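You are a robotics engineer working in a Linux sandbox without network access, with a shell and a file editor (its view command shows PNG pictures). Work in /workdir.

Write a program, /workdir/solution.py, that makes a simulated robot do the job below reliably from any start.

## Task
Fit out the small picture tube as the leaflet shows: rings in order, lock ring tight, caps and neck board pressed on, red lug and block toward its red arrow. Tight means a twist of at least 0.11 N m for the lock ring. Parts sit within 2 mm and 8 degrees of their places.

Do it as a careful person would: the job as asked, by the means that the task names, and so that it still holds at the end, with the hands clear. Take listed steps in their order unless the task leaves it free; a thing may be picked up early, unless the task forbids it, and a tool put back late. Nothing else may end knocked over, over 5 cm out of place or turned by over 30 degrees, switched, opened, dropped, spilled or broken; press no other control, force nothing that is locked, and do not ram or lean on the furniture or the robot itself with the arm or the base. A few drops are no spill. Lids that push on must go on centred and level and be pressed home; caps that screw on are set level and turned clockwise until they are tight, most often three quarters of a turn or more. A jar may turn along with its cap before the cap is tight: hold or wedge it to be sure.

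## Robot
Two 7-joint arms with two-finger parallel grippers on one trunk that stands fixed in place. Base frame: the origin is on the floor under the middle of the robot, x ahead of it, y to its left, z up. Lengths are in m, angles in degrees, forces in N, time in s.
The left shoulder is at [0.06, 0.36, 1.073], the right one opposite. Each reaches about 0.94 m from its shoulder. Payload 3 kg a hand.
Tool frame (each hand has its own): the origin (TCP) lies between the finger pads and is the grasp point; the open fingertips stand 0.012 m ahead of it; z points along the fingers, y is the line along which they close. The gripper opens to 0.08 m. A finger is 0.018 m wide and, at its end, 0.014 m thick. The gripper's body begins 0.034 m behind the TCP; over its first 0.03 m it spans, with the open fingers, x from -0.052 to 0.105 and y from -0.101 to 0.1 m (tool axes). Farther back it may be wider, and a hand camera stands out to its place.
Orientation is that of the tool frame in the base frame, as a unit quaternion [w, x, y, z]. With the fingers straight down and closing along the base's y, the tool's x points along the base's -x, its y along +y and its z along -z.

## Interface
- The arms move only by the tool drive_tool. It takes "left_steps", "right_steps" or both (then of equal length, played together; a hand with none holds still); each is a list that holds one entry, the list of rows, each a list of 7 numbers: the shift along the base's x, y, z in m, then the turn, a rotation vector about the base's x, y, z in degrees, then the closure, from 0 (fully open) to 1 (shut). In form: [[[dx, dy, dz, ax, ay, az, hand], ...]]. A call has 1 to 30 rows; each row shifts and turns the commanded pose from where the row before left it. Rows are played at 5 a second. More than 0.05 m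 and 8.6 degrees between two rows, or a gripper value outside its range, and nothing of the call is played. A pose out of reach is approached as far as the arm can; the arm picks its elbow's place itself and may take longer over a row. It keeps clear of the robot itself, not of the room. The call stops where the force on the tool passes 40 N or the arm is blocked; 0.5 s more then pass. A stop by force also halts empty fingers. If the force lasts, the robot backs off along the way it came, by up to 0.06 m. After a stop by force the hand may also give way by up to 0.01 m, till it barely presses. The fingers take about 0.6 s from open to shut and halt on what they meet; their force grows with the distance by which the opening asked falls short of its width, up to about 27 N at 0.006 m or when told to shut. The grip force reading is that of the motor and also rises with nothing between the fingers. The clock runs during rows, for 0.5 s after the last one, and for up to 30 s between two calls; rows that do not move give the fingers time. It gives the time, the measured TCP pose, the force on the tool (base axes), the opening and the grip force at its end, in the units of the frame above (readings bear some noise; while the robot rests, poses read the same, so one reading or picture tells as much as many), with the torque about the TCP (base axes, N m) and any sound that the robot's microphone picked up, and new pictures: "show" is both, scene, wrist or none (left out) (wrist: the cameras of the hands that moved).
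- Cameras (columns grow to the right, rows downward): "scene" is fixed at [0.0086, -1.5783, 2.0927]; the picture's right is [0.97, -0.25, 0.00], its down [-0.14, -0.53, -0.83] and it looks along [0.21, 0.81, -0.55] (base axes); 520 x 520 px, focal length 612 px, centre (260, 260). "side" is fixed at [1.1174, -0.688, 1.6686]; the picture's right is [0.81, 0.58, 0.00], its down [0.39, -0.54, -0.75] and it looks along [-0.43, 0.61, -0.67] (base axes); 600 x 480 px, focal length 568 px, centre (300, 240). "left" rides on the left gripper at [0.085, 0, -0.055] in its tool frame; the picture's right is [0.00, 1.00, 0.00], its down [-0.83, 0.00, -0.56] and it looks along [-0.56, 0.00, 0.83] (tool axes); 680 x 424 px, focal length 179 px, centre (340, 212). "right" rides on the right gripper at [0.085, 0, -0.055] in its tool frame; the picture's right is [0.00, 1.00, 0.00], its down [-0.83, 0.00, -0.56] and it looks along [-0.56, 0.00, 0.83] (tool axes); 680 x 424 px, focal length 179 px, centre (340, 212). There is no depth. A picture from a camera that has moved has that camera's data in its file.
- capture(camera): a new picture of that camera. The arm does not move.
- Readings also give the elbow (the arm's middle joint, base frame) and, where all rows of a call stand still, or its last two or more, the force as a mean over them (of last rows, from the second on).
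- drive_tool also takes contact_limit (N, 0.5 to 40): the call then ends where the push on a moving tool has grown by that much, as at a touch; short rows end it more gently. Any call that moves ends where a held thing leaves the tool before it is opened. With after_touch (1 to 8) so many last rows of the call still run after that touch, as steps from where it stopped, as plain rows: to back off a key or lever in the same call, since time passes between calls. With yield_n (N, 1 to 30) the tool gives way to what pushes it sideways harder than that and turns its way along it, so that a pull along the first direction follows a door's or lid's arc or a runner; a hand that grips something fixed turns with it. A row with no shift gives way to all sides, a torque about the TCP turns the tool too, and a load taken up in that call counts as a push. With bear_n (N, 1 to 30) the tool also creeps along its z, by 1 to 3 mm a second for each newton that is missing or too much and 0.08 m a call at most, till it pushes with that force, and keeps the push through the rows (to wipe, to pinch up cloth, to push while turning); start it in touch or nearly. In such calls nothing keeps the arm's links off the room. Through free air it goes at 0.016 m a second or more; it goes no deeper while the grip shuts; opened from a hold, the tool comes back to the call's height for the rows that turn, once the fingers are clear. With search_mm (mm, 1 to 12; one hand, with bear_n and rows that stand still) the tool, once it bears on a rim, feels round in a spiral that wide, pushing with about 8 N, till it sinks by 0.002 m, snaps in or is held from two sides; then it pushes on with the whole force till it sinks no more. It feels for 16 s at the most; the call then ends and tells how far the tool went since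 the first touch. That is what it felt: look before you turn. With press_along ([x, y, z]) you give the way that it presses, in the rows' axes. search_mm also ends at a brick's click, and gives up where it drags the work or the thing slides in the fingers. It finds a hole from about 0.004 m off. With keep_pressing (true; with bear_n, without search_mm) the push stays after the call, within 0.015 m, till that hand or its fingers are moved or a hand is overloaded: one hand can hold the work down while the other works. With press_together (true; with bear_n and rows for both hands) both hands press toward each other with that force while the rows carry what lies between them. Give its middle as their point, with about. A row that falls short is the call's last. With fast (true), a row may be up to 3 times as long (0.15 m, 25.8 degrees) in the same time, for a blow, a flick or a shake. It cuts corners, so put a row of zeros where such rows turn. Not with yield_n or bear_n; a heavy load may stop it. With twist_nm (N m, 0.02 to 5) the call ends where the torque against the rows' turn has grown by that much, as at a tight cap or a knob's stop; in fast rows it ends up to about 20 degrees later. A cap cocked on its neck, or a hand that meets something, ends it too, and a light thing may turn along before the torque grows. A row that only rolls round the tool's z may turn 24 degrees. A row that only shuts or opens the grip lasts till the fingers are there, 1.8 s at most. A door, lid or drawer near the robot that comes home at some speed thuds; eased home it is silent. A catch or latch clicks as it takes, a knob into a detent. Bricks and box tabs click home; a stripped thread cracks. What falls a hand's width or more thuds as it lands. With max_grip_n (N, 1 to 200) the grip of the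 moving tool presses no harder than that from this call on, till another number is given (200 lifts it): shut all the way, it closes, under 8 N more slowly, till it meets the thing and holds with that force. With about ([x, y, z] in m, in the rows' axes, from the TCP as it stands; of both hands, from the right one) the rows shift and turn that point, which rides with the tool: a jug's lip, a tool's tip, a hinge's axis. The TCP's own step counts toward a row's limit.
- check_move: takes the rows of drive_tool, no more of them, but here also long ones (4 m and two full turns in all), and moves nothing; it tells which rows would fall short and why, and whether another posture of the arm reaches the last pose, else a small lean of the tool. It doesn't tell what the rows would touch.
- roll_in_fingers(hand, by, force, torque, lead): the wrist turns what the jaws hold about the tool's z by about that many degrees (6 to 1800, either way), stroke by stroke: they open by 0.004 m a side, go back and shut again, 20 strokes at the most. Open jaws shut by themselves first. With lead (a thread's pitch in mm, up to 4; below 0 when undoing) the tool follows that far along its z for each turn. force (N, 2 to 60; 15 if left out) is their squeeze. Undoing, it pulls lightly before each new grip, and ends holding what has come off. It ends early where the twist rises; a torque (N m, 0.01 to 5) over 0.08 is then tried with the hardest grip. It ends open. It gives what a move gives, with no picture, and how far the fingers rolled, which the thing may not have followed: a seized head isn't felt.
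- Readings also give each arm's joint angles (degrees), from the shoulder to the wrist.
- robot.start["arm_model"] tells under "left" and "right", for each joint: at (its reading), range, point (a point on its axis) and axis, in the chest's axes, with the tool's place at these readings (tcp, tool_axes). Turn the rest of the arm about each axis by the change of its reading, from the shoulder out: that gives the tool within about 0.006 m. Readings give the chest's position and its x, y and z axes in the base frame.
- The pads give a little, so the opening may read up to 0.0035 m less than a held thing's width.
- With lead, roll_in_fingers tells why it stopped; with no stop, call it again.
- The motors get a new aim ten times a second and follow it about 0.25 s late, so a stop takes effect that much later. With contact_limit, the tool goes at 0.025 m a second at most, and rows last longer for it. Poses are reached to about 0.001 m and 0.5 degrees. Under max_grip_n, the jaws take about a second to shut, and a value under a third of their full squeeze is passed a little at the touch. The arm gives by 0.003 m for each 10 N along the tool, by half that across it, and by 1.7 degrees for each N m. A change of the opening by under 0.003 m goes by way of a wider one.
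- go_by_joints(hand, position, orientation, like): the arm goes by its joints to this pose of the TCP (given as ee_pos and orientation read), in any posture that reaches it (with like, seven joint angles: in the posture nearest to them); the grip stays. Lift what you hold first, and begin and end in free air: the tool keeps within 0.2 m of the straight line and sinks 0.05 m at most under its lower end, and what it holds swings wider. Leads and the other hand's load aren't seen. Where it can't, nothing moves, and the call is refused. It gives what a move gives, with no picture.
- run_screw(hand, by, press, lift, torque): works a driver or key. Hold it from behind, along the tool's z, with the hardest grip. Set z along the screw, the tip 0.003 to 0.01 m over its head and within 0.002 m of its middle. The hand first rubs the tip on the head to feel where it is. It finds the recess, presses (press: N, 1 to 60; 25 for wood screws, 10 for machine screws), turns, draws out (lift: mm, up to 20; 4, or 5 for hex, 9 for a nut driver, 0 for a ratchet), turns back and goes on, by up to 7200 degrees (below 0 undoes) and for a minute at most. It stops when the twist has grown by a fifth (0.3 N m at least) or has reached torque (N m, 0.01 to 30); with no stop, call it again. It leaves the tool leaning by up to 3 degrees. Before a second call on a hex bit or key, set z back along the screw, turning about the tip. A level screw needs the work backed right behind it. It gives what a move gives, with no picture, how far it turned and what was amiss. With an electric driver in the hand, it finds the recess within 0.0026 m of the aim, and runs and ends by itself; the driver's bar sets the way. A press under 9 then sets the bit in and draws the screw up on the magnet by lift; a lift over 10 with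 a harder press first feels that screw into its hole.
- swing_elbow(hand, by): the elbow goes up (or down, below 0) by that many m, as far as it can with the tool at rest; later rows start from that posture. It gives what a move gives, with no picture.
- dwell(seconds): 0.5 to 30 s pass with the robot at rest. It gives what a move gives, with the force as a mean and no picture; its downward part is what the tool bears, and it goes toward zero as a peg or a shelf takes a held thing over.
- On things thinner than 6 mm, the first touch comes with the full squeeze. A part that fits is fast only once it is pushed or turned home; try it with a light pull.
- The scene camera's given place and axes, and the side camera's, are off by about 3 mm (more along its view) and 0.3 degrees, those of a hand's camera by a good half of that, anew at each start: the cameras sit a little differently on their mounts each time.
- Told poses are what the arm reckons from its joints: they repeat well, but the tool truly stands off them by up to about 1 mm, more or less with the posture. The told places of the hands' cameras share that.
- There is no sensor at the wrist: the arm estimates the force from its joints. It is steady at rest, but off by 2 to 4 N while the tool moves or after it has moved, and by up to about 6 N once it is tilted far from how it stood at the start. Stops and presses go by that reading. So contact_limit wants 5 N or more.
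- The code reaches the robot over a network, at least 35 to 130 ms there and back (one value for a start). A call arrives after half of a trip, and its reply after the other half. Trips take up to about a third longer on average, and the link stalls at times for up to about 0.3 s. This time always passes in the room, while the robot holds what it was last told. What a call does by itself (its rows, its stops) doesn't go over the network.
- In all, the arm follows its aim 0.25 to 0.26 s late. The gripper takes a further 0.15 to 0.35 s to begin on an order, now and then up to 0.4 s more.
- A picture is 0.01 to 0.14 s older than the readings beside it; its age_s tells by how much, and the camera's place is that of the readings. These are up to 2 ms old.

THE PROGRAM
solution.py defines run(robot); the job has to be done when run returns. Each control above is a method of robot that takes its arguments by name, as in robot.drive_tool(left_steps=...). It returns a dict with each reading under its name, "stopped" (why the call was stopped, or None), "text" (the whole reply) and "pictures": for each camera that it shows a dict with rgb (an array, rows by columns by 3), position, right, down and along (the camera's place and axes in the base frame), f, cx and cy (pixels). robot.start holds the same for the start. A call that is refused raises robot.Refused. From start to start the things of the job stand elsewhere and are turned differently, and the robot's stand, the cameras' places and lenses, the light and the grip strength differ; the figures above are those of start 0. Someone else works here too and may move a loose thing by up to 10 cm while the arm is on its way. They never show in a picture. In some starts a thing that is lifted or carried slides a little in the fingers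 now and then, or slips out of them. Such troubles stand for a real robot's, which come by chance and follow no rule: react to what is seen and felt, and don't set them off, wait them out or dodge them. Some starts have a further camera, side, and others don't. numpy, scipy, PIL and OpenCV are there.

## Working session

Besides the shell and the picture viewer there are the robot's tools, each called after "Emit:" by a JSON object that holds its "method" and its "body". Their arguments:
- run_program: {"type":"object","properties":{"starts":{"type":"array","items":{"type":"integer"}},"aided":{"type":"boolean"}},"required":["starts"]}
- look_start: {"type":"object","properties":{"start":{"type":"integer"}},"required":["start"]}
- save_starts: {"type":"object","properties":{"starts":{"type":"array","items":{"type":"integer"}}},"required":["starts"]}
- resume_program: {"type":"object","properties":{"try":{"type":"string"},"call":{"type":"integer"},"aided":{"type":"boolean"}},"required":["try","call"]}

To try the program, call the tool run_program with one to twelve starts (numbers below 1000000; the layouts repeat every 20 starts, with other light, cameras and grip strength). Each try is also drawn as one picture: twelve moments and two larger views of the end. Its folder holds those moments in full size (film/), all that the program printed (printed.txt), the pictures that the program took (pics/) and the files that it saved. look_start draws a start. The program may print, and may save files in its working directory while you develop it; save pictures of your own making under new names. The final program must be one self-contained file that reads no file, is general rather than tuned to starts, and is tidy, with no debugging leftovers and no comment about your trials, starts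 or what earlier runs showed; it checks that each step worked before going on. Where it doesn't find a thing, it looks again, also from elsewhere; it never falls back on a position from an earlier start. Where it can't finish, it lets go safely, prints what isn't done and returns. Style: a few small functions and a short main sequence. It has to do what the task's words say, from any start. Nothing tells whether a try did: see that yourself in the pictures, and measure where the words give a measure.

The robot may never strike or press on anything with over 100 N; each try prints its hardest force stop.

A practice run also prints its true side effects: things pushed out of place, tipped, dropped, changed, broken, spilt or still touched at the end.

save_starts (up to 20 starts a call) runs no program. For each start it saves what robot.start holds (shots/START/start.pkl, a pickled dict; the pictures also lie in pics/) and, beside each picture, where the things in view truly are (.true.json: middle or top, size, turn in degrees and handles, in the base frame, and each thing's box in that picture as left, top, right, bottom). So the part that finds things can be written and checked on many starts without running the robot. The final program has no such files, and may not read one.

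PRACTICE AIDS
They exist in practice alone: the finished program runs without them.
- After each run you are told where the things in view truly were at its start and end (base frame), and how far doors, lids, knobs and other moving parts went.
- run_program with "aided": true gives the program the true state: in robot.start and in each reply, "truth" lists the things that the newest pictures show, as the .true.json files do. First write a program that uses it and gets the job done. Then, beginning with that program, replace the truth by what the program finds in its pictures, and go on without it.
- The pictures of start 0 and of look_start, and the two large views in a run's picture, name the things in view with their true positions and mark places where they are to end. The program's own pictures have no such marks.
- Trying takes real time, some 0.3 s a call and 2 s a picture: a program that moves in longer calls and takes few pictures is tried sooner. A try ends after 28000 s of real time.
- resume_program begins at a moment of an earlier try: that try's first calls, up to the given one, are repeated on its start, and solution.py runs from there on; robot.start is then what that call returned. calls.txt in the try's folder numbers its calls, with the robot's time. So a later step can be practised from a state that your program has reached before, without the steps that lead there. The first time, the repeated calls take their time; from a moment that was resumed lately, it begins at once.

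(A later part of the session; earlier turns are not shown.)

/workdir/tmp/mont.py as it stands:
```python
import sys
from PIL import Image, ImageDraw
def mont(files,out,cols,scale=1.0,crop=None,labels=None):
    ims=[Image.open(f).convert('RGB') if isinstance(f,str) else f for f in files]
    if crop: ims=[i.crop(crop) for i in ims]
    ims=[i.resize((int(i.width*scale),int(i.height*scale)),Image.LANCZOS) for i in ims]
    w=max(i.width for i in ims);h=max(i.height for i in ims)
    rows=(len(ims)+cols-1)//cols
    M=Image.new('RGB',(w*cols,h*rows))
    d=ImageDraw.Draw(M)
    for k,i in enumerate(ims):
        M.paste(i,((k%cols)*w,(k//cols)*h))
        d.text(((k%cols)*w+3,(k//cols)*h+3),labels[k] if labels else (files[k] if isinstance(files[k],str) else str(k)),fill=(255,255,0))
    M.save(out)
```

Emit:
{"method": "run_program", "body": {"starts": [2,3,9,15], "aided": true}}

```text
start 2: the program ran to its end; ended at 56 s after 33 calls; force stops 0; side effects: none; picture: runs/013_start2/film.png
truly, at the start (base frame, m): small picture tube middle [0.538, 0.134, 1.031], turned -85.0 degrees; degaussing coil middle [0.512, 0.463, 0.92], turned -88.0 degrees; small yoke middle [0.509, 0.505, 0.955], turned -88.0 degrees; magnet ring middle [0.53, -0.153, 0.919], turned -9.0 degrees; magnet ring middle [0.598, -0.085, 0.919], turned 0.0 degrees; spacer ring middle [0.462, -0.221, 0.919], turned -90.0 degrees; magnet ring middle [0.462, -0.085, 0.919], turned -9.0 degrees; magnet ring middle [0.53, -0.221, 0.919], turned 0.0 degrees; spacer ring middle [0.598, -0.153, 0.919], turned -90.0 degrees; magnet ring middle [0.53, -0.085, 0.919], turned -9.0 degrees; magnet ring middle [0.462, -0.153, 0.919], turned 0.0 degrees; push-on cap middle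 [0.403, -0.245, 0.908], turned -169.0 degrees; push-on cap middle [0.549, -0.372, 0.908], turned 142.0 degrees; push-on cap middle [0.415, -0.349, 0.908], turned -163.0 degrees; push-on cap middle [0.385, -0.113, 0.908], turned 41.0 degrees; lock ring middle [0.598, -0.221, 0.923], turned -90.0 degrees
truly, at the end (base frame, m): small picture tube middle [0.538, 0.134, 1.031], turned -85.0 degrees; degaussing coil middle [0.512, 0.463, 0.92], turned -88.0 degrees; small yoke middle [0.509, 0.505, 0.955], turned -88.0 degrees; magnet ring middle [0.53, -0.153, 0.919], turned -9.0 degrees; magnet ring middle [0.598, -0.085, 0.919], turned 0.0 degrees; spacer ring middle [0.462, -0.221, 0.919], turned -90.0 degrees; magnet ring middle [0.462, -0.085, 0.919], turned -9.0 degrees; magnet ring middle [0.53, -0.221, 0.919], turned 0.0 degrees; spacer ring middle [0.598, -0.153, 0.919], turned -90.0 degrees; magnet ring middle [0.53, -0.085, 0.919], turned -9.0 degrees; magnet ring middle [0.462, -0.153, 0.919], turned 0.0 degrees; push-on cap middle [0.549, -0.372, 0.908], turned 142.0 degrees; push-on cap middle [0.415, -0.349, 0.908], turned -163.0 degrees; lock ring middle [0.598, -0.221, 0.923], turned -90.0 degrees; small neck board middle [0.514, 0.403, 0.923], turned -88.0 degrees; lid middle [0.59, -0.455, 1.11], turned -90.0 degrees
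ct_keys(['stopped', 'text', 'right hand would fall short', 'truth', 'pictures'])
right hand would fall short: row 2, 3 (row 2: the arm is stretched; short by 0.335 m and 0.0 degrees; no clear posture reaches the last pose from here)
1.425323486328125
  >> ['left hand out of reach, approached as far as the arm can: row 10 (row 10: joint 2, 4 at its end (1 is at the shoulder); short by 0.003 m and 0.0 degrees)']
survey 3.6 [56.0, -98.7, -48.9, 173.8, -69.7, 86.1, 49.5] [-0.0671, 0.6609, 1.079] [-0. 26.  0.]
  >> ['right hand out of reach, approached as far as the arm can: row 7 (row 7: joint 2, 4 at its end (1 is at the shoulder); short by 0.014 m and 1.0 degrees)']
survey 6.6 [-26.3, -98.5, 53.7, 173.6, 63.5, 78.9, -21.1] [-0.197, -0.1589, 1.0751] [ 0. 25. -0.]
down 8.8 [-71.6, -33.6, 61.0, 100.6, 27.0, 105.1, -12.0] [0.0841, -0.2029, 1.3581] [-0. -9. -0.]
turned 13.8 [-25.7, -27.4, 31.0, 117.1, 11.7, 78.0, -168.5] [0.0041, -0.2861, 1.3861] [170.  -9.   0.]
ring 15.6 [5.0, -19.0, 13.1, 154.4, 31.4, -5.2, -203.5] [0.0322, -0.344, 1.3978] [190. -49.   0.]
ring 16.8 [51.8, -16.1, -28.1, 150.7, 10.9, -5.1, -200.6] [0.0799, -0.3979, 1.3968] [211. -49.   1.]
neck 20.0 [58.3, -3.3, -17.9, 115.1, 10.2, 19.5, -193.9] [0.1128, -0.3221, 1.3929] [226. -49.   0.]
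neck 21.6 [49.9, -2.6, -8.8, 112.1, -49.1, 27.6, -119.3] [0.113, -0.3169, 1.3921] [196. -54.   0.]
neck 23.1 [53.2, 4.5, -3.6, 99.2, -55.8, 60.4, -94.3] [0.1281, -0.2779, 1.3819] [166. -54.  -0.]
neck 25.4 [57.8, -3.6, -16.7, 117.9, 16.2, 12.1, -199.5] [0.1121, -0.3231, 1.393] [226. -54.  -0.]
neck 28.8 [132.9, -45.4, -80.1, 112.1, -44.1, 27.3, -181.5] [0.266, -0.462, 1.305] [246. -54.   0.]
ring 32.7 [59.0, -29.0, -54.2, 146.1, -86.0, 13.7, -113.0] [0.06, -0.49, 1.373] [190. -49.  -0.]
turned 41.8 [120.2, -69.2, -52.2, 101.3, -66.3, 116.1, -116.7] [0.2558, 0.5669, 1.2329] [-170.   -8.    0.]
neck 44.1 [131.6, -76.3, -59.8, 120.2, -104.2, 74.9, -126.8] [0.311, 0.535, 1.1878] [-206.  -53.   -0.]
neck 45.5 [137.5, -61.5, -62.2, 114.7, -105.1, 94.0, -99.3] [0.301, 0.4811, 1.258] [-175.  -53.    0.]
neck 47.0 [152.3, -49.0, -73.0, 99.3, -98.7, 114.0, -79.5] [0.294, 0.3932, 1.2992] [-145.  -53.    0.]
neck 49.2 [131.4, -76.0, -59.8, 120.2, -104.2, 74.7, -126.6] [0.31, 0.535, 1.19] [-206.  -53.   -0.]
neck 50.4 [130.2, -82.0, -60.7, 118.7, -93.8, 64.2, -149.3] [0.313, 0.548, 1.157] [-226.  -53.   -0.]
ring 55.5 [94.8, 38.9, -52.6, 91.7, 2.6, 21.3, -141.2] [0.1049, 0.118, 1.2879] [-199.  -48.    0.]
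74.52820229530334

start 3: the program ran to its end; ended at 51 s after 33 calls; force stops 0; side effects: none; picture: runs/013_start3/film.png
truly, at the start (base frame, m): small picture tube middle [0.674, 0.282, 1.031], turned -92.0 degrees; degaussing coil middle [0.672, 0.608, 0.92], turned -87.0 degrees; small yoke middle [0.669, 0.649, 0.955], turned -87.0 degrees; magnet ring middle [0.697, 0.004, 0.919], turned -8.0 degrees; magnet ring middle [0.764, 0.073, 0.919], turned 1.0 degrees; spacer ring middle [0.631, -0.065, 0.919], turned -89.0 degrees; magnet ring middle [0.628, 0.071, 0.919], turned -8.0 degrees; magnet ring middle [0.699, -0.064, 0.919], turned 1.0 degrees; spacer ring middle [0.765, 0.005, 0.919], turned -89.0 degrees; magnet ring middle [0.696, 0.072, 0.919], turned -8.0 degrees; magnet ring middle [0.629, 0.003, 0.919], turned 1.0 degrees; push-on cap middle [0.616, -0.224, 0.908], turned 66.0 degrees; push-on cap middle [0.53, 0.231, 0.908], turned 166.0 degrees; push-on cap middle [0.549, -0.05, 0.908], turned 20.0 degrees; push-on cap middle [0.693, -0.205, 0.908], turned -84.0 degrees; lock ring middle [0.767, -0.063, 0.923], turned -89.0 degrees
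truly, at the end (base frame, m): small picture tube middle [0.674, 0.282, 1.031], turned -92.0 degrees; degaussing coil middle [0.672, 0.608, 0.92], turned -87.0 degrees; small yoke middle [0.669, 0.649, 0.955], turned -87.0 degrees; magnet ring middle [0.697, 0.004, 0.919], turned -8.0 degrees; magnet ring middle [0.764, 0.073, 0.919], turned 1.0 degrees; spacer ring middle [0.631, -0.065, 0.919], turned -89.0 degrees; magnet ring middle [0.628, 0.071, 0.919], turned -8.0 degrees; magnet ring middle [0.699, -0.064, 0.919], turned 1.0 degrees; spacer ring middle [0.765, 0.005, 0.919], turned -89.0 degrees; magnet ring middle [0.696, 0.072, 0.919], turned -8.0 degrees; magnet ring middle [0.629, 0.003, 0.919], turned 1.0 degrees; push-on cap middle [0.616, -0.224, 0.908], turned 66.0 degrees; push-on cap middle [0.53, 0.231, 0.908], turned 166.0 degrees; push-on cap middle [0.549, -0.05, 0.908], turned 20.0 degrees; push-on cap middle [0.693, -0.205, 0.908], turned -84.0 degrees; lock ring middle [0.767, -0.063, 0.923], turned -89.0 degrees
dict_keys(['stopped', 'text', 'right hand would fall short', 'truth', 'pictures'])
right hand would fall short: row 2, 3 (row 2: the arm is stretched; short by 0.562 m and 0.0 degrees; no clear posture reaches the last pose from here)
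1.8517770767211914
survey 2.6 [7.0, -30.2, -46.7, 166.0, 0.6, 8.7, -41.6] [-0.0422, 0.4331, 1.375] [-0. 34. -0.]
survey 4.8 [11.4, -13.5, 27.4, 151.7, -48.9, 19.5, 83.3] [0.0501, -0.323, 1.397] [-0. 34.  0.]
down 6.9 [19.1, 13.5, 10.5, 82.2, -2.5, 84.5, 29.7] [0.199, -0.2958, 1.361] [-0.  0.  0.]
turned 11.9 [7.0, 14.6, 25.0, 82.0, -6.3, 84.8, -138.1] [0.207, -0.307, 1.3599] [170.  -0.   0.]
ring 13.8 [8.8, 12.6, 15.5, 118.3, -49.4, 15.0, -123.0] [0.201, -0.3159, 1.3641] [190. -40.  -0.]
ring 15.0 [5.1, 22.2, 27.5, 109.4, -39.5, 13.1, -147.1] [0.2428, -0.3051, 1.3382] [210. -40.  -0.]
neck 18.6 [22.6, 42.0, 39.3, 61.1, -34.3, 45.4, -165.8] [0.2789, -0.2119, 1.265] [226. -40.   0.]
neck 20.3 [36.9, 40.1, 22.3, 57.7, -48.5, 52.3, -127.1] [0.251, -0.178, 1.2659] [196. -45.  -0.]
  >> ['right hand out of reach, approached as far as the arm can: row 3 (row 3: the arm is stretched; short by 0.0 m and 3.0 degrees)']
neck 21.5 [49.6, 57.5, 15.9, 24.0, -51.9, 75.5, -119.3] [0.243, -0.11, 1.176] [177. -45.  -1.]
neck 23.8 [15.4, 42.9, 46.9, 66.8, -31.1, 37.0, -178.6] [0.2911, -0.234, 1.266] [237. -45.  -0.]
neck 25.1 [10.9, 51.2, 59.4, 59.5, -24.2, 46.3, -205.9] [0.314, -0.239, 1.2378] [257. -45.   0.]
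ring 28.8 [-13.5, 15.6, 37.2, 119.7, -47.0, 10.5, -137.6] [0.2161, -0.346, 1.3599] [200. -40.  -1.]
turned 39.2 [28.3, -24.2, -23.3, 122.4, -9.5, 80.2, -161.7] [0.022, 0.417, 1.3919] [-170.   -0.   -0.]
neck 41.2 [33.6, -11.6, -26.2, 128.9, -13.8, 17.2, -170.1] [0.0879, 0.385, 1.397] [-188.  -45.   -0.]
neck 42.8 [19.7, -8.8, -9.1, 122.4, -45.5, 34.7, -116.1] [0.0951, 0.361, 1.3979] [-157.  -45.    0.]
neck 44.2 [20.6, -1.1, -2.9, 109.6, -48.5, 63.5, -89.9] [0.133, 0.3369, 1.39] [-127.  -45.   -0.]
neck 46.4 [31.3, -11.4, -23.9, 129.2, -12.3, 16.4, -171.2] [0.087, 0.383, 1.3979] [-187.  -45.    0.]
neck 47.7 [59.9, -16.5, -50.9, 127.7, 7.6, 20.2, -208.3] [0.095, 0.426, 1.391] [-207.  -45.   -0.]
ring 51.2 [60.0, 19.6, -29.7, 114.8, -0.8, 8.8, -164.0] [0.182, 0.23, 1.3469] [-200.  -40.    0.]
69.73906874656677

start 9: the program ran to its end; ended at 55 s after 33 calls; force stops 0; side effects: none; picture: runs/013_start9/film.png
truly, at the start (base frame, m): small picture tube middle [0.773, 0.219, 1.031], turned -89.0 degrees; degaussing coil middle [0.668, 0.539, 0.92], turned -97.0 degrees; small yoke middle [0.672, 0.581, 0.955], turned -97.0 degrees; magnet ring middle [0.695, -0.051, 0.919], turned -11.0 degrees; magnet ring middle [0.765, 0.015, 0.919], turned -2.0 degrees; spacer ring middle [0.625, -0.116, 0.919], turned -92.0 degrees; magnet ring middle [0.629, 0.02, 0.919], turned -11.0 degrees; magnet ring middle [0.693, -0.119, 0.919], turned -2.0 degrees; spacer ring middle [0.763, -0.053, 0.919], turned -92.0 degrees; magnet ring middle [0.697, 0.017, 0.919], turned -11.0 degrees; magnet ring middle [0.627, -0.048, 0.919], turned -2.0 degrees; push-on cap middle [0.65, -0.283, 0.908], turned -151.0 degrees; push-on cap middle [0.559,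 -0.11, 0.908], turned 154.0 degrees; push-on cap middle [0.706, -0.276, 0.908], turned -72.0 degrees; push-on cap middle [0.551, -0.25, 0.908], turned -152.0 degrees; lock ring middle [0.761, -0.121, 0.923], turned -92.0 degrees
truly, at the end (base frame, m): small picture tube middle [0.773, 0.219, 1.031], turned -89.0 degrees; degaussing coil middle [0.668, 0.539, 0.92], turned -97.0 degrees; small yoke middle [0.672, 0.581, 0.955], turned -97.0 degrees; magnet ring middle [0.695, -0.051, 0.919], turned -11.0 degrees; magnet ring middle [0.765, 0.015, 0.919], turned -2.0 degrees; spacer ring middle [0.625, -0.116, 0.919], turned -92.0 degrees; magnet ring middle [0.629, 0.02, 0.919], turned -11.0 degrees; magnet ring middle [0.693, -0.119, 0.919], turned -2.0 degrees; spacer ring middle [0.763, -0.053, 0.919], turned -92.0 degrees; magnet ring middle [0.697, 0.017, 0.919], turned -11.0 degrees; magnet ring middle [0.627, -0.048, 0.919], turned -2.0 degrees; push-on cap middle [0.65, -0.283, 0.908], turned -151.0 degrees; push-on cap middle [0.559, -0.11, 0.908], turned 154.0 degrees; push-on cap middle [0.706, -0.276, 0.908], turned -72.0 degrees; push-on cap middle [0.551, -0.25, 0.908], turned -152.0 degrees; lock ring middle [0.761, -0.121, 0.923], turned -92.0 degrees
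dict_keys(['stopped', 'text', 'right hand would fall short', 'truth', 'pictures'])
right hand would fall short: row 2, 3 (row 2: the arm is stretched; short by 0.551 m and 0.0 degrees; no clear posture reaches the last pose from here)
1.428818941116333
survey 2.6 [24.4, -14.6, -41.8, 156.0, 26.4, 2.8, -45.5] [0.0649, 0.4181, 1.3939] [-0. 34. -0.]
survey 5.0 [-2.8, -24.1, 37.6, 161.9, -29.0, 10.3, 63.4] [-0.007, -0.3059, 1.3881] [ 0. 34. -0.]
down 7.0 [11.9, 7.2, 12.4, 90.7, -1.4, 82.2, 24.2] [0.1731, -0.3179, 1.3761] [0. 0. 0.]
turned 12.0 [4.6, 7.6, 20.4, 90.5, -2.5, 82.4, -145.3] [0.176, -0.3221, 1.3762] [170.   0.  -0.]
ring 13.9 [5.6, 8.1, 12.9, 125.4, -45.4, 9.6, -129.9] [0.182, -0.3301, 1.375] [190. -40.   0.]
ring 15.1 [-1.1, 16.4, 28.8, 118.6, -29.8, 7.9, -158.2] [0.219, -0.323, 1.3561] [210. -40.   0.]
neck 18.5 [24.8, 52.8, 34.7, 39.6, -32.6, 53.3, -171.1] [0.3061, -0.1949, 1.2101] [219. -40.   0.]
neck 20.0 [36.7, 55.0, 18.1, 31.4, -44.0, 59.9, -136.1] [0.288, -0.158, 1.1898] [189. -45.  -0.]
  >> ['right hand out of reach, approached as far as the arm can: row 1 (row 1: the arm is stretched; short by 0.001 m and 6.0 degrees)']
neck 20.8 [39.3, 59.1, 15.5, 23.7, -42.8, 63.1, -136.8] [0.2871, -0.145, 1.1672] [188. -45.   0.]
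neck 23.5 [14.4, 60.6, 60.1, 38.5, -32.4, 54.4, -204.9] [0.3291, -0.2169, 1.192] [248. -45.   1.]
  >> ['right hand out of reach, approached as far as the arm can: row 2 (row 2: joint 7 at its end (1 is at the shoulder); short by 0.001 m and 6.0 degrees)']
neck 25.0 [16.1, 69.6, 82.4, 28.9, -52.8, 63.8, -209.2] [0.3251, -0.1979, 1.173] [253. -45.   0.]
ring 29.3 [-57.2, 41.3, 82.4, 121.8, -83.1, 29.4, -126.7] [0.2459, -0.498, 1.303] [203. -40.  -1.]
turned 39.9 [25.1, -23.6, -20.8, 122.4, -8.1, 79.8, -162.7] [0.0218, 0.41, 1.3932] [-170.   -0.    0.]
neck 42.1 [29.1, 8.5, -18.3, 107.1, 6.1, 19.9, -184.1] [0.181, 0.3219, 1.3741] [-191.  -45.    0.]
neck 43.5 [43.1, 11.7, -31.7, 100.9, -30.6, 33.7, -126.7] [0.187, 0.3009, 1.368] [-161.  -45.    0.]
neck 44.8 [50.7, 22.2, -38.3, 85.5, -31.0, 59.8, -102.3] [0.2129, 0.253, 1.3411] [-131.  -45.    0.]
neck 47.1 [28.5, 8.6, -17.6, 107.3, 5.9, 19.2, -184.0] [0.1819, 0.3219, 1.374] [-191.  -45.   -0.]
neck 49.8 [-43.4, 15.4, 58.0, 105.1, 6.8, 24.4, -207.6] [0.2001, 0.3961, 1.366] [-211.  -45.    0.]
ring 54.8 [6.6, 25.6, 31.5, 102.9, -57.1, 24.0, -122.1] [0.2541, 0.2941, 1.328] [-200.  -40.   -0.]
70.46626996994019

start 15: the program ran to its end; ended at 58 s after 33 calls; force stops 0; side effects: none; picture: runs/013_start15/film.png
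truly, at the start (base frame, m): small picture tube middle [0.706, 0.134, 1.031], turned -90.0 degrees; degaussing coil middle [0.685, 0.437, 0.92], turned -90.0 degrees; small yoke middle [0.684, 0.479, 0.955], turned -90.0 degrees; magnet ring middle [0.68, -0.153, 0.919], turned -9.0 degrees; magnet ring middle [0.748, -0.085, 0.919], turned 0.0 degrees; spacer ring middle [0.612, -0.221, 0.919], turned -90.0 degrees; magnet ring middle [0.612, -0.085, 0.919], turned -9.0 degrees; magnet ring middle [0.68, -0.221, 0.919], turned 0.0 degrees; spacer ring middle [0.748, -0.153, 0.919], turned -90.0 degrees; magnet ring middle [0.68, -0.085, 0.919], turned -9.0 degrees; magnet ring middle [0.612, -0.153, 0.919], turned 0.0 degrees; push-on cap middle [0.664, -0.364, 0.908], turned -48.0 degrees; push-on cap middle [0.661, -0.326, 0.908], turned 83.0 degrees; push-on cap middle [0.625, -0.353, 0.908], turned -24.0 degrees; push-on cap middle [0.707, -0.029, 0.908], turned 101.0 degrees; lock ring middle [0.748, -0.221, 0.923], turned -90.0 degrees
truly, at the end (base frame, m): small picture tube middle [0.706, 0.134, 1.031], turned -90.0 degrees; degaussing coil middle [0.685, 0.437, 0.92], turned -90.0 degrees; small yoke middle [0.684, 0.479, 0.955], turned -90.0 degrees; magnet ring middle [0.68, -0.153, 0.919], turned -9.0 degrees; magnet ring middle [0.748, -0.085, 0.919], turned 0.0 degrees; spacer ring middle [0.612, -0.221, 0.919], turned -90.0 degrees; magnet ring middle [0.612, -0.085, 0.919], turned -9.0 degrees; magnet ring middle [0.68, -0.221, 0.919], turned 0.0 degrees; spacer ring middle [0.748, -0.153, 0.919], turned -90.0 degrees; magnet ring middle [0.68, -0.085, 0.919], turned -9.0 degrees; magnet ring middle [0.612, -0.153, 0.919], turned 0.0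 degrees; push-on cap middle [0.664, -0.364, 0.908], turned -48.0 degrees; push-on cap middle [0.661, -0.326, 0.908], turned 83.0 degrees; push-on cap middle [0.625, -0.353, 0.908], turned -24.0 degrees; push-on cap middle [0.707, -0.029, 0.908], turned 101.0 degrees; lock ring middle [0.748, -0.221, 0.923], turned -90.0 degrees
dict_keys(['stopped', 'text', 'right hand would fall short', 'truth', 'pictures'])
right hand would fall short: row 2, 3 (row 2: the arm is stretched; short by 0.376 m and 0.0 degrees; no clear posture reaches the last pose from here)
1.4937944412231445
survey 2.8 [5.9, -27.7, -25.1, 172.3, -18.1, 0.8, -2.1] [-0.0172, 0.403, 1.3881] [-0. 34.  0.]
survey 5.6 [-4.9, -35.7, 42.4, 173.6, 30.3, 6.7, 8.2] [-0.0698, -0.2929, 1.365] [-0. 34.  0.]
down 8.4 [-25.1, -1.7, 39.0, 101.0, 1.0, 80.3, 13.8] [0.132, -0.3361, 1.391] [ 0. -0. -0.]
turned 14.1 [-18.7, -1.6, 32.7, 101.1, 0.8, 80.2, -156.3] [0.1321, -0.3371, 1.391] [170.  -0.   0.]
ring 16.0 [-26.4, 1.7, 36.6, 136.7, -23.9, 2.2, -156.6] [0.1489, -0.35, 1.3871] [190. -40.   0.]
ring 17.5 [-32.1, 9.7, 53.6, 131.5, -5.6, 3.2, -186.2] [0.1809, -0.3582, 1.376] [210. -40.   0.]
neck 20.9 [-4.8, 27.6, 51.3, 87.7, -34.6, 36.7, -161.0] [0.2569, -0.3121, 1.329] [218. -40.   0.]
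neck 22.4 [12.6, 23.8, 34.3, 84.7, -53.6, 46.2, -118.3] [0.235, -0.273, 1.335] [187. -45.  -0.]
neck 23.8 [28.1, 33.1, 27.1, 65.8, -59.4, 75.7, -96.4] [0.2491, -0.2161, 1.2979] [158. -45.   0.]
neck 26.1 [-4.6, 25.4, 48.6, 91.9, -35.1, 28.0, -159.3] [0.2491, -0.313, 1.3351] [217. -45.  -0.]
neck 27.4 [-16.2, 34.8, 64.7, 90.3, -26.2, 31.1, -188.6] [0.2819, -0.347, 1.3129] [238. -45.   0.]
ring 32.9 [-97.6, -3.3, 111.2, 137.7, 1.2, 1.3, -176.4] [0.1429, -0.3231, 1.3871] [190. -40.   0.]
turned 43.5 [47.0, -28.9, -37.6, 121.9, -17.5, 82.1, -154.6] [0.032, 0.4641, 1.3807] [-170.   -0.   -0.]
neck 45.8 [61.5, 1.4, -42.1, 116.3, 2.3, 17.7, -181.6] [0.1418, 0.3261, 1.387] [-200.  -45.    0.]
neck 47.2 [64.9, 3.8, -43.8, 109.8, -38.1, 33.7, -121.2] [0.1459, 0.311, 1.3841] [-169.  -45.    0.]
neck 48.7 [70.6, 14.7, -47.5, 96.2, -35.2, 58.8, -98.7] [0.162, 0.254, 1.365] [-139.  -45.    0.]
neck 50.9 [60.4, 1.3, -41.0, 116.5, 1.9, 17.7, -181.3] [0.1407, 0.3268, 1.3879] [-199.  -45.   -0.]
neck 54.6 [-64.8, 21.6, 88.7, 114.4, -12.7, 22.4, -194.6] [0.1849, 0.4321, 1.366] [-220.  -45.   -0.]
ring 58.3 [15.0, 36.3, 35.3, 87.9, -62.8, 35.4, -116.9] [0.2809, 0.2509, 1.288] [-200.  -40.    0.]
75.00118279457092
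```

```bash
cd /workdir; for r in 13 14 15 16; do cat runs/0${r}_*/printed.txt | cut -c1-330; ls -l --time-style=full-iso runs/0${r}_*/printed.txt runs/0${r}_*/solution.py | cut -c30-; done
```

```text
dict_keys(['stopped', 'text', 'right hand would fall short', 'truth', 'pictures'])
right hand would fall short: row 2, 3 (row 2: the arm is stretched; short by 0.376 m and 0.0 degrees; no clear posture reaches the last pose from here)
1.4937944412231445
survey 2.8 [5.9, -27.7, -25.1, 172.3, -18.1, 0.8, -2.1] [-0.0172, 0.403, 1.3881] [-0. 34.  0.]
survey 5.6 [-4.9, -35.7, 42.4, 173.6, 30.3, 6.7, 8.2] [-0.0698, -0.2929, 1.365] [-0. 34.  0.]
down 8.4 [-25.1, -1.7, 39.0, 101.0, 1.0, 80.3, 13.8] [0.132, -0.3361, 1.391] [ 0. -0. -0.]
turned 14.1 [-18.7, -1.6, 32.7, 101.1, 0.8, 80.2, -156.3] [0.1321, -0.3371, 1.391] [170.  -0.   0.]
ring 16.0 [-26.4, 1.7, 36.6, 136.7, -23.9, 2.2, -156.6] [0.1489, -0.35, 1.3871] [190. -40.   0.]
ring 17.5 [-32.1, 9.7, 53.6, 131.5, -5.6, 3.2, -186.2] [0.1809, -0.3582, 1.376] [210. -40.   0.]
neck 20.9 [-4.8, 27.6, 51.3, 87.7, -34.6, 36.7, -161.0] [0.2569, -0.3121, 1.329] [218. -40.   0.]
neck 22.4 [12.6, 23.8, 34.3, 84.7, -53.6, 46.2, -118.3] [0.235, -0.273, 1.335] [187. -45.  -0.]
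neck 23.8 [28.1, 33.1, 27.1, 65.8, -59.4, 75.7, -96.4] [0.2491, -0.2161, 1.2979] [158. -45.   0.]
neck 26.1 [-4.6, 25.4, 48.6, 91.9, -35.1, 28.0, -159.3] [0.2491, -0.313, 1.3351] [217. -45.  -0.]
neck 27.4 [-16.2, 34.8, 64.7, 90.3, -26.2, 31.1, -188.6] [0.2819, -0.347, 1.3129] [238. -45.   0.]
ring 32.9 [-97.6, -3.3, 111.2, 137.7, 1.2, 1.3, -176.4] [0.1429, -0.3231, 1.3871] [190. -40.   0.]
turned 43.5 [47.0, -28.9, -37.6, 121.9, -17.5, 82.1, -154.6] [0.032, 0.4641, 1.3807] [-170.   -0.   -0.]
neck 45.8 [61.5, 1.4, -42.1, 116.3, 2.3, 17.7, -181.6] [0.1418, 0.3261, 1.387] [-200.  -45.    0.]
neck 47.2 [64.9, 3.8, -43.8, 109.8, -38.1, 33.7, -121.2] [0.1459, 0.311, 1.3841] [-169.  -45.    0.]
neck 48.7 [70.6, 14.7, -47.5, 96.2, -35.2, 58.8, -98.7] [0.162, 0.254, 1.365] [-139.  -45.    0.]
neck 50.9 [60.4, 1.3, -41.0, 116.5, 1.9, 17.7, -181.3] [0.1407, 0.3268, 1.3879] [-199.  -45.   -0.]
neck 54.6 [-64.8, 21.6, 88.7, 114.4, -12.7, 22.4, -194.6] [0.1849, 0.4321, 1.366] [-220.  -45.   -0.]
ring 58.3 [15.0, 36.3, 35.3, 87.9, -62.8, 35.4, -116.9] [0.2809, 0.2509, 1.288] [-200.  -40.    0.]
75.00118279457092
dict_keys(['stopped', 'text', 'right hand would fall short', 'truth', 'pictures'])
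right hand would fall short: row 2, 3 (row 2: the arm is stretched; short by 0.335 m and 0.0 degrees; no clear posture reaches the last pose from here)
1.425323486328125
  >> ['left hand out of reach, approached as far as the arm can: row 10 (row 10: joint 2, 4 at its end (1 is at the shoulder); short by 0.003 m and 0.0 degrees)']
survey 3.6 [56.0, -98.7, -48.9, 173.8, -69.7, 86.1, 49.5] [-0.0671, 0.6609, 1.079] [-0. 26.  0.]
  >> ['right hand out of reach, approached as far as the arm can: row 7 (row 7: joint 2, 4 at its end (1 is at the shoulder); short by 0.014 m and 1.0 degrees)']
survey 6.6 [-26.3, -98.5, 53.7, 173.6, 63.5, 78.9, -21.1] [-0.197, -0.1589, 1.0751] [ 0. 25. -0.]
down 8.8 [-71.6, -33.6, 61.0, 100.6, 27.0, 105.1, -12.0] [0.0841, -0.2029, 1.3581] [-0. -9. -0.]
turned 13.8 [-25.7, -27.4, 31.0, 117.1, 11.7, 78.0, -168.5] [0.0041, -0.2861, 1.3861] [170.  -9.   0.]
ring 15.6 [5.0, -19.0, 13.1, 154.4, 31.4, -5.2, -203.5] [0.0322, -0.344, 1.3978] [190. -49.   0.]
ring 16.8 [51.8, -16.1, -28.1, 150.7, 10.9, -5.1, -200.6] [0.0799, -0.3979, 1.3968] [211. -49.   1.]
neck 20.0 [58.3, -3.3, -17.9, 115.1, 10.2, 19.5, -193.9] [0.1128, -0.3221, 1.3929] [226. -49.   0.]
neck 21.6 [49.9, -2.6, -8.8, 112.1, -49.1, 27.6, -119.3] [0.113, -0.3169, 1.3921] [196. -54.   0.]
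neck 23.1 [53.2, 4.5, -3.6, 99.2, -55.8, 60.4, -94.3] [0.1281, -0.2779, 1.3819] [166. -54.  -0.]
neck 25.4 [57.8, -3.6, -16.7, 117.9, 16.2, 12.1, -199.5] [0.1121, -0.3231, 1.393] [226. -54.  -0.]
neck 28.8 [132.9, -45.4, -80.1, 112.1, -44.1, 27.3, -181.5] [0.266, -0.462, 1.305] [246. -54.   0.]
ring 32.7 [59.0, -29.0, -54.2, 146.1, -86.0, 13.7, -113.0] [0.06, -0.49, 1.373] [190. -49.  -0.]
turned 41.8 [120.2, -69.2, -52.2, 101.3, -66.3, 116.1, -116.7] [0.2558, 0.5669, 1.2329] [-170.   -8.    0.]
neck 44.1 [131.6, -76.3, -59.8, 120.2, -104.2, 74.9, -126.8] [0.311, 0.535, 1.1878] [-206.  -53.   -0.]
neck 45.5 [137.5, -61.5, -62.2, 114.7, -105.1, 94.0, -99.3] [0.301, 0.4811, 1.258] [-175.  -53.    0.]
neck 47.0 [152.3, -49.0, -73.0, 99.3, -98.7, 114.0, -79.5] [0.294, 0.3932, 1.2992] [-145.  -53.    0.]
neck 49.2 [131.4, -76.0, -59.8, 120.2, -104.2, 74.7, -126.6] [0.31, 0.535, 1.19] [-206.  -53.   -0.]
neck 50.4 [130.2, -82.0, -60.7, 118.7, -93.8, 64.2, -149.3] [0.313, 0.548, 1.157] [-226.  -53.   -0.]
ring 55.5 [94.8, 38.9, -52.6, 91.7, 2.6, 21.3, -141.2] [0.1049, 0.118, 1.2879] [-199.  -48.    0.]
74.52820229530334
dict_keys(['stopped', 'text', 'right hand would fall short', 'truth', 'pictures'])
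right hand would fall short: row 2, 3 (row 2: the arm is stretched; short by 0.562 m and 0.0 degrees; no clear posture reaches the last pose from here)
1.8517770767211914
survey 2.6 [7.0, -30.2, -46.7, 166.0, 0.6, 8.7, -41.6] [-0.0422, 0.4331, 1.375] [-0. 34. -0.]
survey 4.8 [11.4, -13.5, 27.4, 151.7, -48.9, 19.5, 83.3] [0.0501, -0.323, 1.397] [-0. 34.  0.]
down 6.9 [19.1, 13.5, 10.5, 82.2, -2.5, 84.5, 29.7] [0.199, -0.2958, 1.361] [-0.  0.  0.]
turned 11.9 [7.0, 14.6, 25.0, 82.0, -6.3, 84.8, -138.1] [0.207, -0.307, 1.3599] [170.  -0.   0.]
ring 13.8 [8.8, 12.6, 15.5, 118.3, -49.4, 15.0, -123.0] [0.201, -0.3159, 1.3641] [190. -40.  -0.]
ring 15.0 [5.1, 22.2, 27.5, 109.4, -39.5, 13.1, -147.1] [0.2428, -0.3051, 1.3382] [210. -40.  -0.]
neck 18.6 [22.6, 42.0, 39.3, 61.1, -34.3, 45.4, -165.8] [0.2789, -0.2119, 1.265] [226. -40.   0.]
neck 20.3 [36.9, 40.1, 22.3, 57.7, -48.5, 52.3, -127.1] [0.251, -0.178, 1.2659] [196. -45.  -0.]
  >> ['right hand out of reach, approached as far as the arm can: row 3 (row 3: the arm is stretched; short by 0.0 m and 3.0 degrees)']
neck 21.5 [49.6, 57.5, 15.9, 24.0, -51.9, 75.5, -119.3] [0.243, -0.11, 1.176] [177. -45.  -1.]
neck 23.8 [15.4, 42.9, 46.9, 66.8, -31.1, 37.0, -178.6] [0.2911, -0.234, 1.266] [237. -45.  -0.]
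neck 25.1 [10.9, 51.2, 59.4, 59.5, -24.2, 46.3, -205.9] [0.314, -0.239, 1.2378] [257. -45.   0.]
ring 28.8 [-13.5, 15.6, 37.2, 119.7, -47.0, 10.5, -137.6] [0.2161, -0.346, 1.3599] [200. -40.  -1.]
turned 39.2 [28.3, -24.2, -23.3, 122.4, -9.5, 80.2, -161.7] [0.022, 0.417, 1.3919] [-170.   -0.   -0.]
neck 41.2 [33.6, -11.6, -26.2, 128.9, -13.8, 17.2, -170.1] [0.0879, 0.385, 1.397] [-188.  -45.   -0.]
neck 42.8 [19.7, -8.8, -9.1, 122.4, -45.5, 34.7, -116.1] [0.0951, 0.361, 1.3979] [-157.  -45.    0.]
neck 44.2 [20.6, -1.1, -2.9, 109.6, -48.5, 63.5, -89.9] [0.133, 0.3369, 1.39] [-127.  -45.   -0.]
neck 46.4 [31.3, -11.4, -23.9, 129.2, -12.3, 16.4, -171.2] [0.087, 0.383, 1.3979] [-187.  -45.    0.]
neck 47.7 [59.9, -16.5, -50.9, 127.7, 7.6, 20.2, -208.3] [0.095, 0.426, 1.391] [-207.  -45.   -0.]
ring 51.2 [60.0, 19.6, -29.7, 114.8, -0.8, 8.8, -164.0] [0.182, 0.23, 1.3469] [-200.  -40.    0.]
69.73906874656677
dict_keys(['stopped', 'text', 'right hand would fall short', 'truth', 'pictures'])
right hand would fall short: row 2, 3 (row 2: the arm is stretched; short by 0.551 m and 0.0 degrees; no clear posture reaches the last pose from here)
1.428818941116333
survey 2.6 [24.4, -14.6, -41.8, 156.0, 26.4, 2.8, -45.5] [0.0649, 0.4181, 1.3939] [-0. 34. -0.]
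survey 5.0 [-2.8, -24.1, 37.6, 161.9, -29.0, 10.3, 63.4] [-0.007, -0.3059, 1.3881] [ 0. 34. -0.]
down 7.0 [11.9, 7.2, 12.4, 90.7, -1.4, 82.2, 24.2] [0.1731, -0.3179, 1.3761] [0. 0. 0.]
turned 12.0 [4.6, 7.6, 20.4, 90.5, -2.5, 82.4, -145.3] [0.176, -0.3221, 1.3762] [170.   0.  -0.]
ring 13.9 [5.6, 8.1, 12.9, 125.4, -45.4, 9.6, -129.9] [0.182, -0.3301, 1.375] [190. -40.   0.]
ring 15.1 [-1.1, 16.4, 28.8, 118.6, -29.8, 7.9, -158.2] [0.219, -0.323, 1.3561] [210. -40.   0.]
neck 18.5 [24.8, 52.8, 34.7, 39.6, -32.6, 53.3, -171.1] [0.3061, -0.1949, 1.2101] [219. -40.   0.]
neck 20.0 [36.7, 55.0, 18.1, 31.4, -44.0, 59.9, -136.1] [0.288, -0.158, 1.1898] [189. -45.  -0.]
  >> ['right hand out of reach, approached as far as the arm can: row 1 (row 1: the arm is stretched; short by 0.001 m and 6.0 degrees)']
neck 20.8 [39.3, 59.1, 15.5, 23.7, -42.8, 63.1, -136.8] [0.2871, -0.145, 1.1672] [188. -45.   0.]
neck 23.5 [14.4, 60.6, 60.1, 38.5, -32.4, 54.4, -204.9] [0.3291, -0.2169, 1.192] [248. -45.   1.]
  >> ['right hand out of reach, approached as far as the arm can: row 2 (row 2: joint 7 at its end (1 is at the shoulder); short by 0.001 m and 6.0 degrees)']
neck 25.0 [16.1, 69.6, 82.4, 28.9, -52.8, 63.8, -209.2] [0.3251, -0.1979, 1.173] [253. -45.   0.]
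ring 29.3 [-57.2, 41.3, 82.4, 121.8, -83.1, 29.4, -126.7] [0.2459, -0.498, 1.303] [203. -40.  -1.]
turned 39.9 [25.1, -23.6, -20.8, 122.4, -8.1, 79.8, -162.7] [0.0218, 0.41, 1.3932] [-170.   -0.    0.]
neck 42.1 [29.1, 8.5, -18.3, 107.1, 6.1, 19.9, -184.1] [0.181, 0.3219, 1.3741] [-191.  -45.    0.]
neck 43.5 [43.1, 11.7, -31.7, 100.9, -30.6, 33.7, -126.7] [0.187, 0.3009, 1.368] [-161.  -45.    0.]
neck 44.8 [50.7, 22.2, -38.3, 85.5, -31.0, 59.8, -102.3] [0.2129, 0.253, 1.3411] [-131.  -45.    0.]
neck 47.1 [28.5, 8.6, -17.6, 107.3, 5.9, 19.2, -184.0] [0.1819, 0.3219, 1.374] [-191.  -45.   -0.]
neck 49.8 [-43.4, 15.4, 58.0, 105.1, 6.8, 24.4, -207.6] [0.2001, 0.3961, 1.366] [-211.  -45.    0.]
ring 54.8 [6.6, 25.6, 31.5, 102.9, -57.1, 24.0, -122.1] [0.2541, 0.2941, 1.328] [-200.  -40.   -0.]
70.46626996994019
 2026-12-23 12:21:30.433071787 +0000 runs/013_start15/printed.txt
 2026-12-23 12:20:14.503780370 +0000 runs/013_start15/solution.py
 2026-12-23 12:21:30.865071808 +0000 runs/013_start2/printed.txt
 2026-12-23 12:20:15.364771703 +0000 runs/013_start2/solution.py
 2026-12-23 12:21:27.261071636 +0000 runs/013_start3/printed.txt
 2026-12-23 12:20:16.476940640 +0000 runs/013_start3/solution.py
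 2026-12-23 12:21:23.153071439 +0000 runs/013_start9/printed.txt
 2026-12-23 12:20:11.441903757 +0000 runs/013_start9/solution.pycat: 'runs/014_*/printed.txt': No such file or directory
ls: cannot access 'runs/014_*/printed.txt': No such file or directory
ls: cannot access 'runs/014_*/solution.py': No such file or directory
cat: 'runs/015_*/printed.txt': No such file or directory
ls: cannot access 'runs/015_*/printed.txt': No such file or directory
ls: cannot access 'runs/015_*/solution.py': No such file or directory
cat: 'runs/016_*/printed.txt': No such file or directory
ls: cannot access 'runs/016_*/printed.txt': No such file or directory
ls: cannot access 'runs/016_*/solution.py': No such file or directory
```

```bash
cd /workdir; ls runs/006_start2/pics/*.png runs/007_start2/pics/*.png runs/008_start2/pics/*.png runs/009_start2/pics/*.png | grep -v '/000_' | xargs -n1 basename | tr '\n' ' '; python3 - <<'EOF'
import sys,glob; sys.path.insert(0,'/workdir/tmp')
from mont import mont
from PIL import Image
g=lambda r:[f for f in sorted(glob.glob(f'/workdir/runs/{r}_start2/pics/*.png')) if '/000_' not in f]
fs=g('006')[:6]
mont([Image.open(f).rotate(180) for f in fs],'/workdir/tmp/a.png',2,1,(0,40,680,424),labels=[f.split('/')[-1] for f in fs])
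fs=g('009')[:16]
mont([Image.open(f).rotate(180) for f in fs],'/workdir/tmp/b.png',4,1.7,(240,40,440,220),labels=[f.split('/')[-1] for f in fs])
EOF
```

```text
025_left.png 028_left.png 030_left.png 033_left.png 037_left.png 039_left.png 042_left.png 044_right.png 047_left.png 048_right.png 050_left.png 052_left.png 053_right.png 054_right.png 066_right.png 072_right.png 099_right.png 104_right.png 108_left.png 114_left.png 121_left.png 124_left.png 136_left.png 150_left.png 161_left.png 165_left.png 116_left.png 120_left.png 128_left.png 140_left.png 146_left.png 149_left.png 162_left.png 171_left.png 182_left.png 187_left.png 202_right.png 216_right.png 231_right.png 235_right.png 236_right.png 241_left.png 249_right.png 255_right.png 262_right.png 266_right.png 267_left.png 297_right.png 304_right.png 310_right.png 315_right.png 316_left.png 419_right.png 420_left.png 429_right.png 435_right.png 453_right.png 454_left.png 
```

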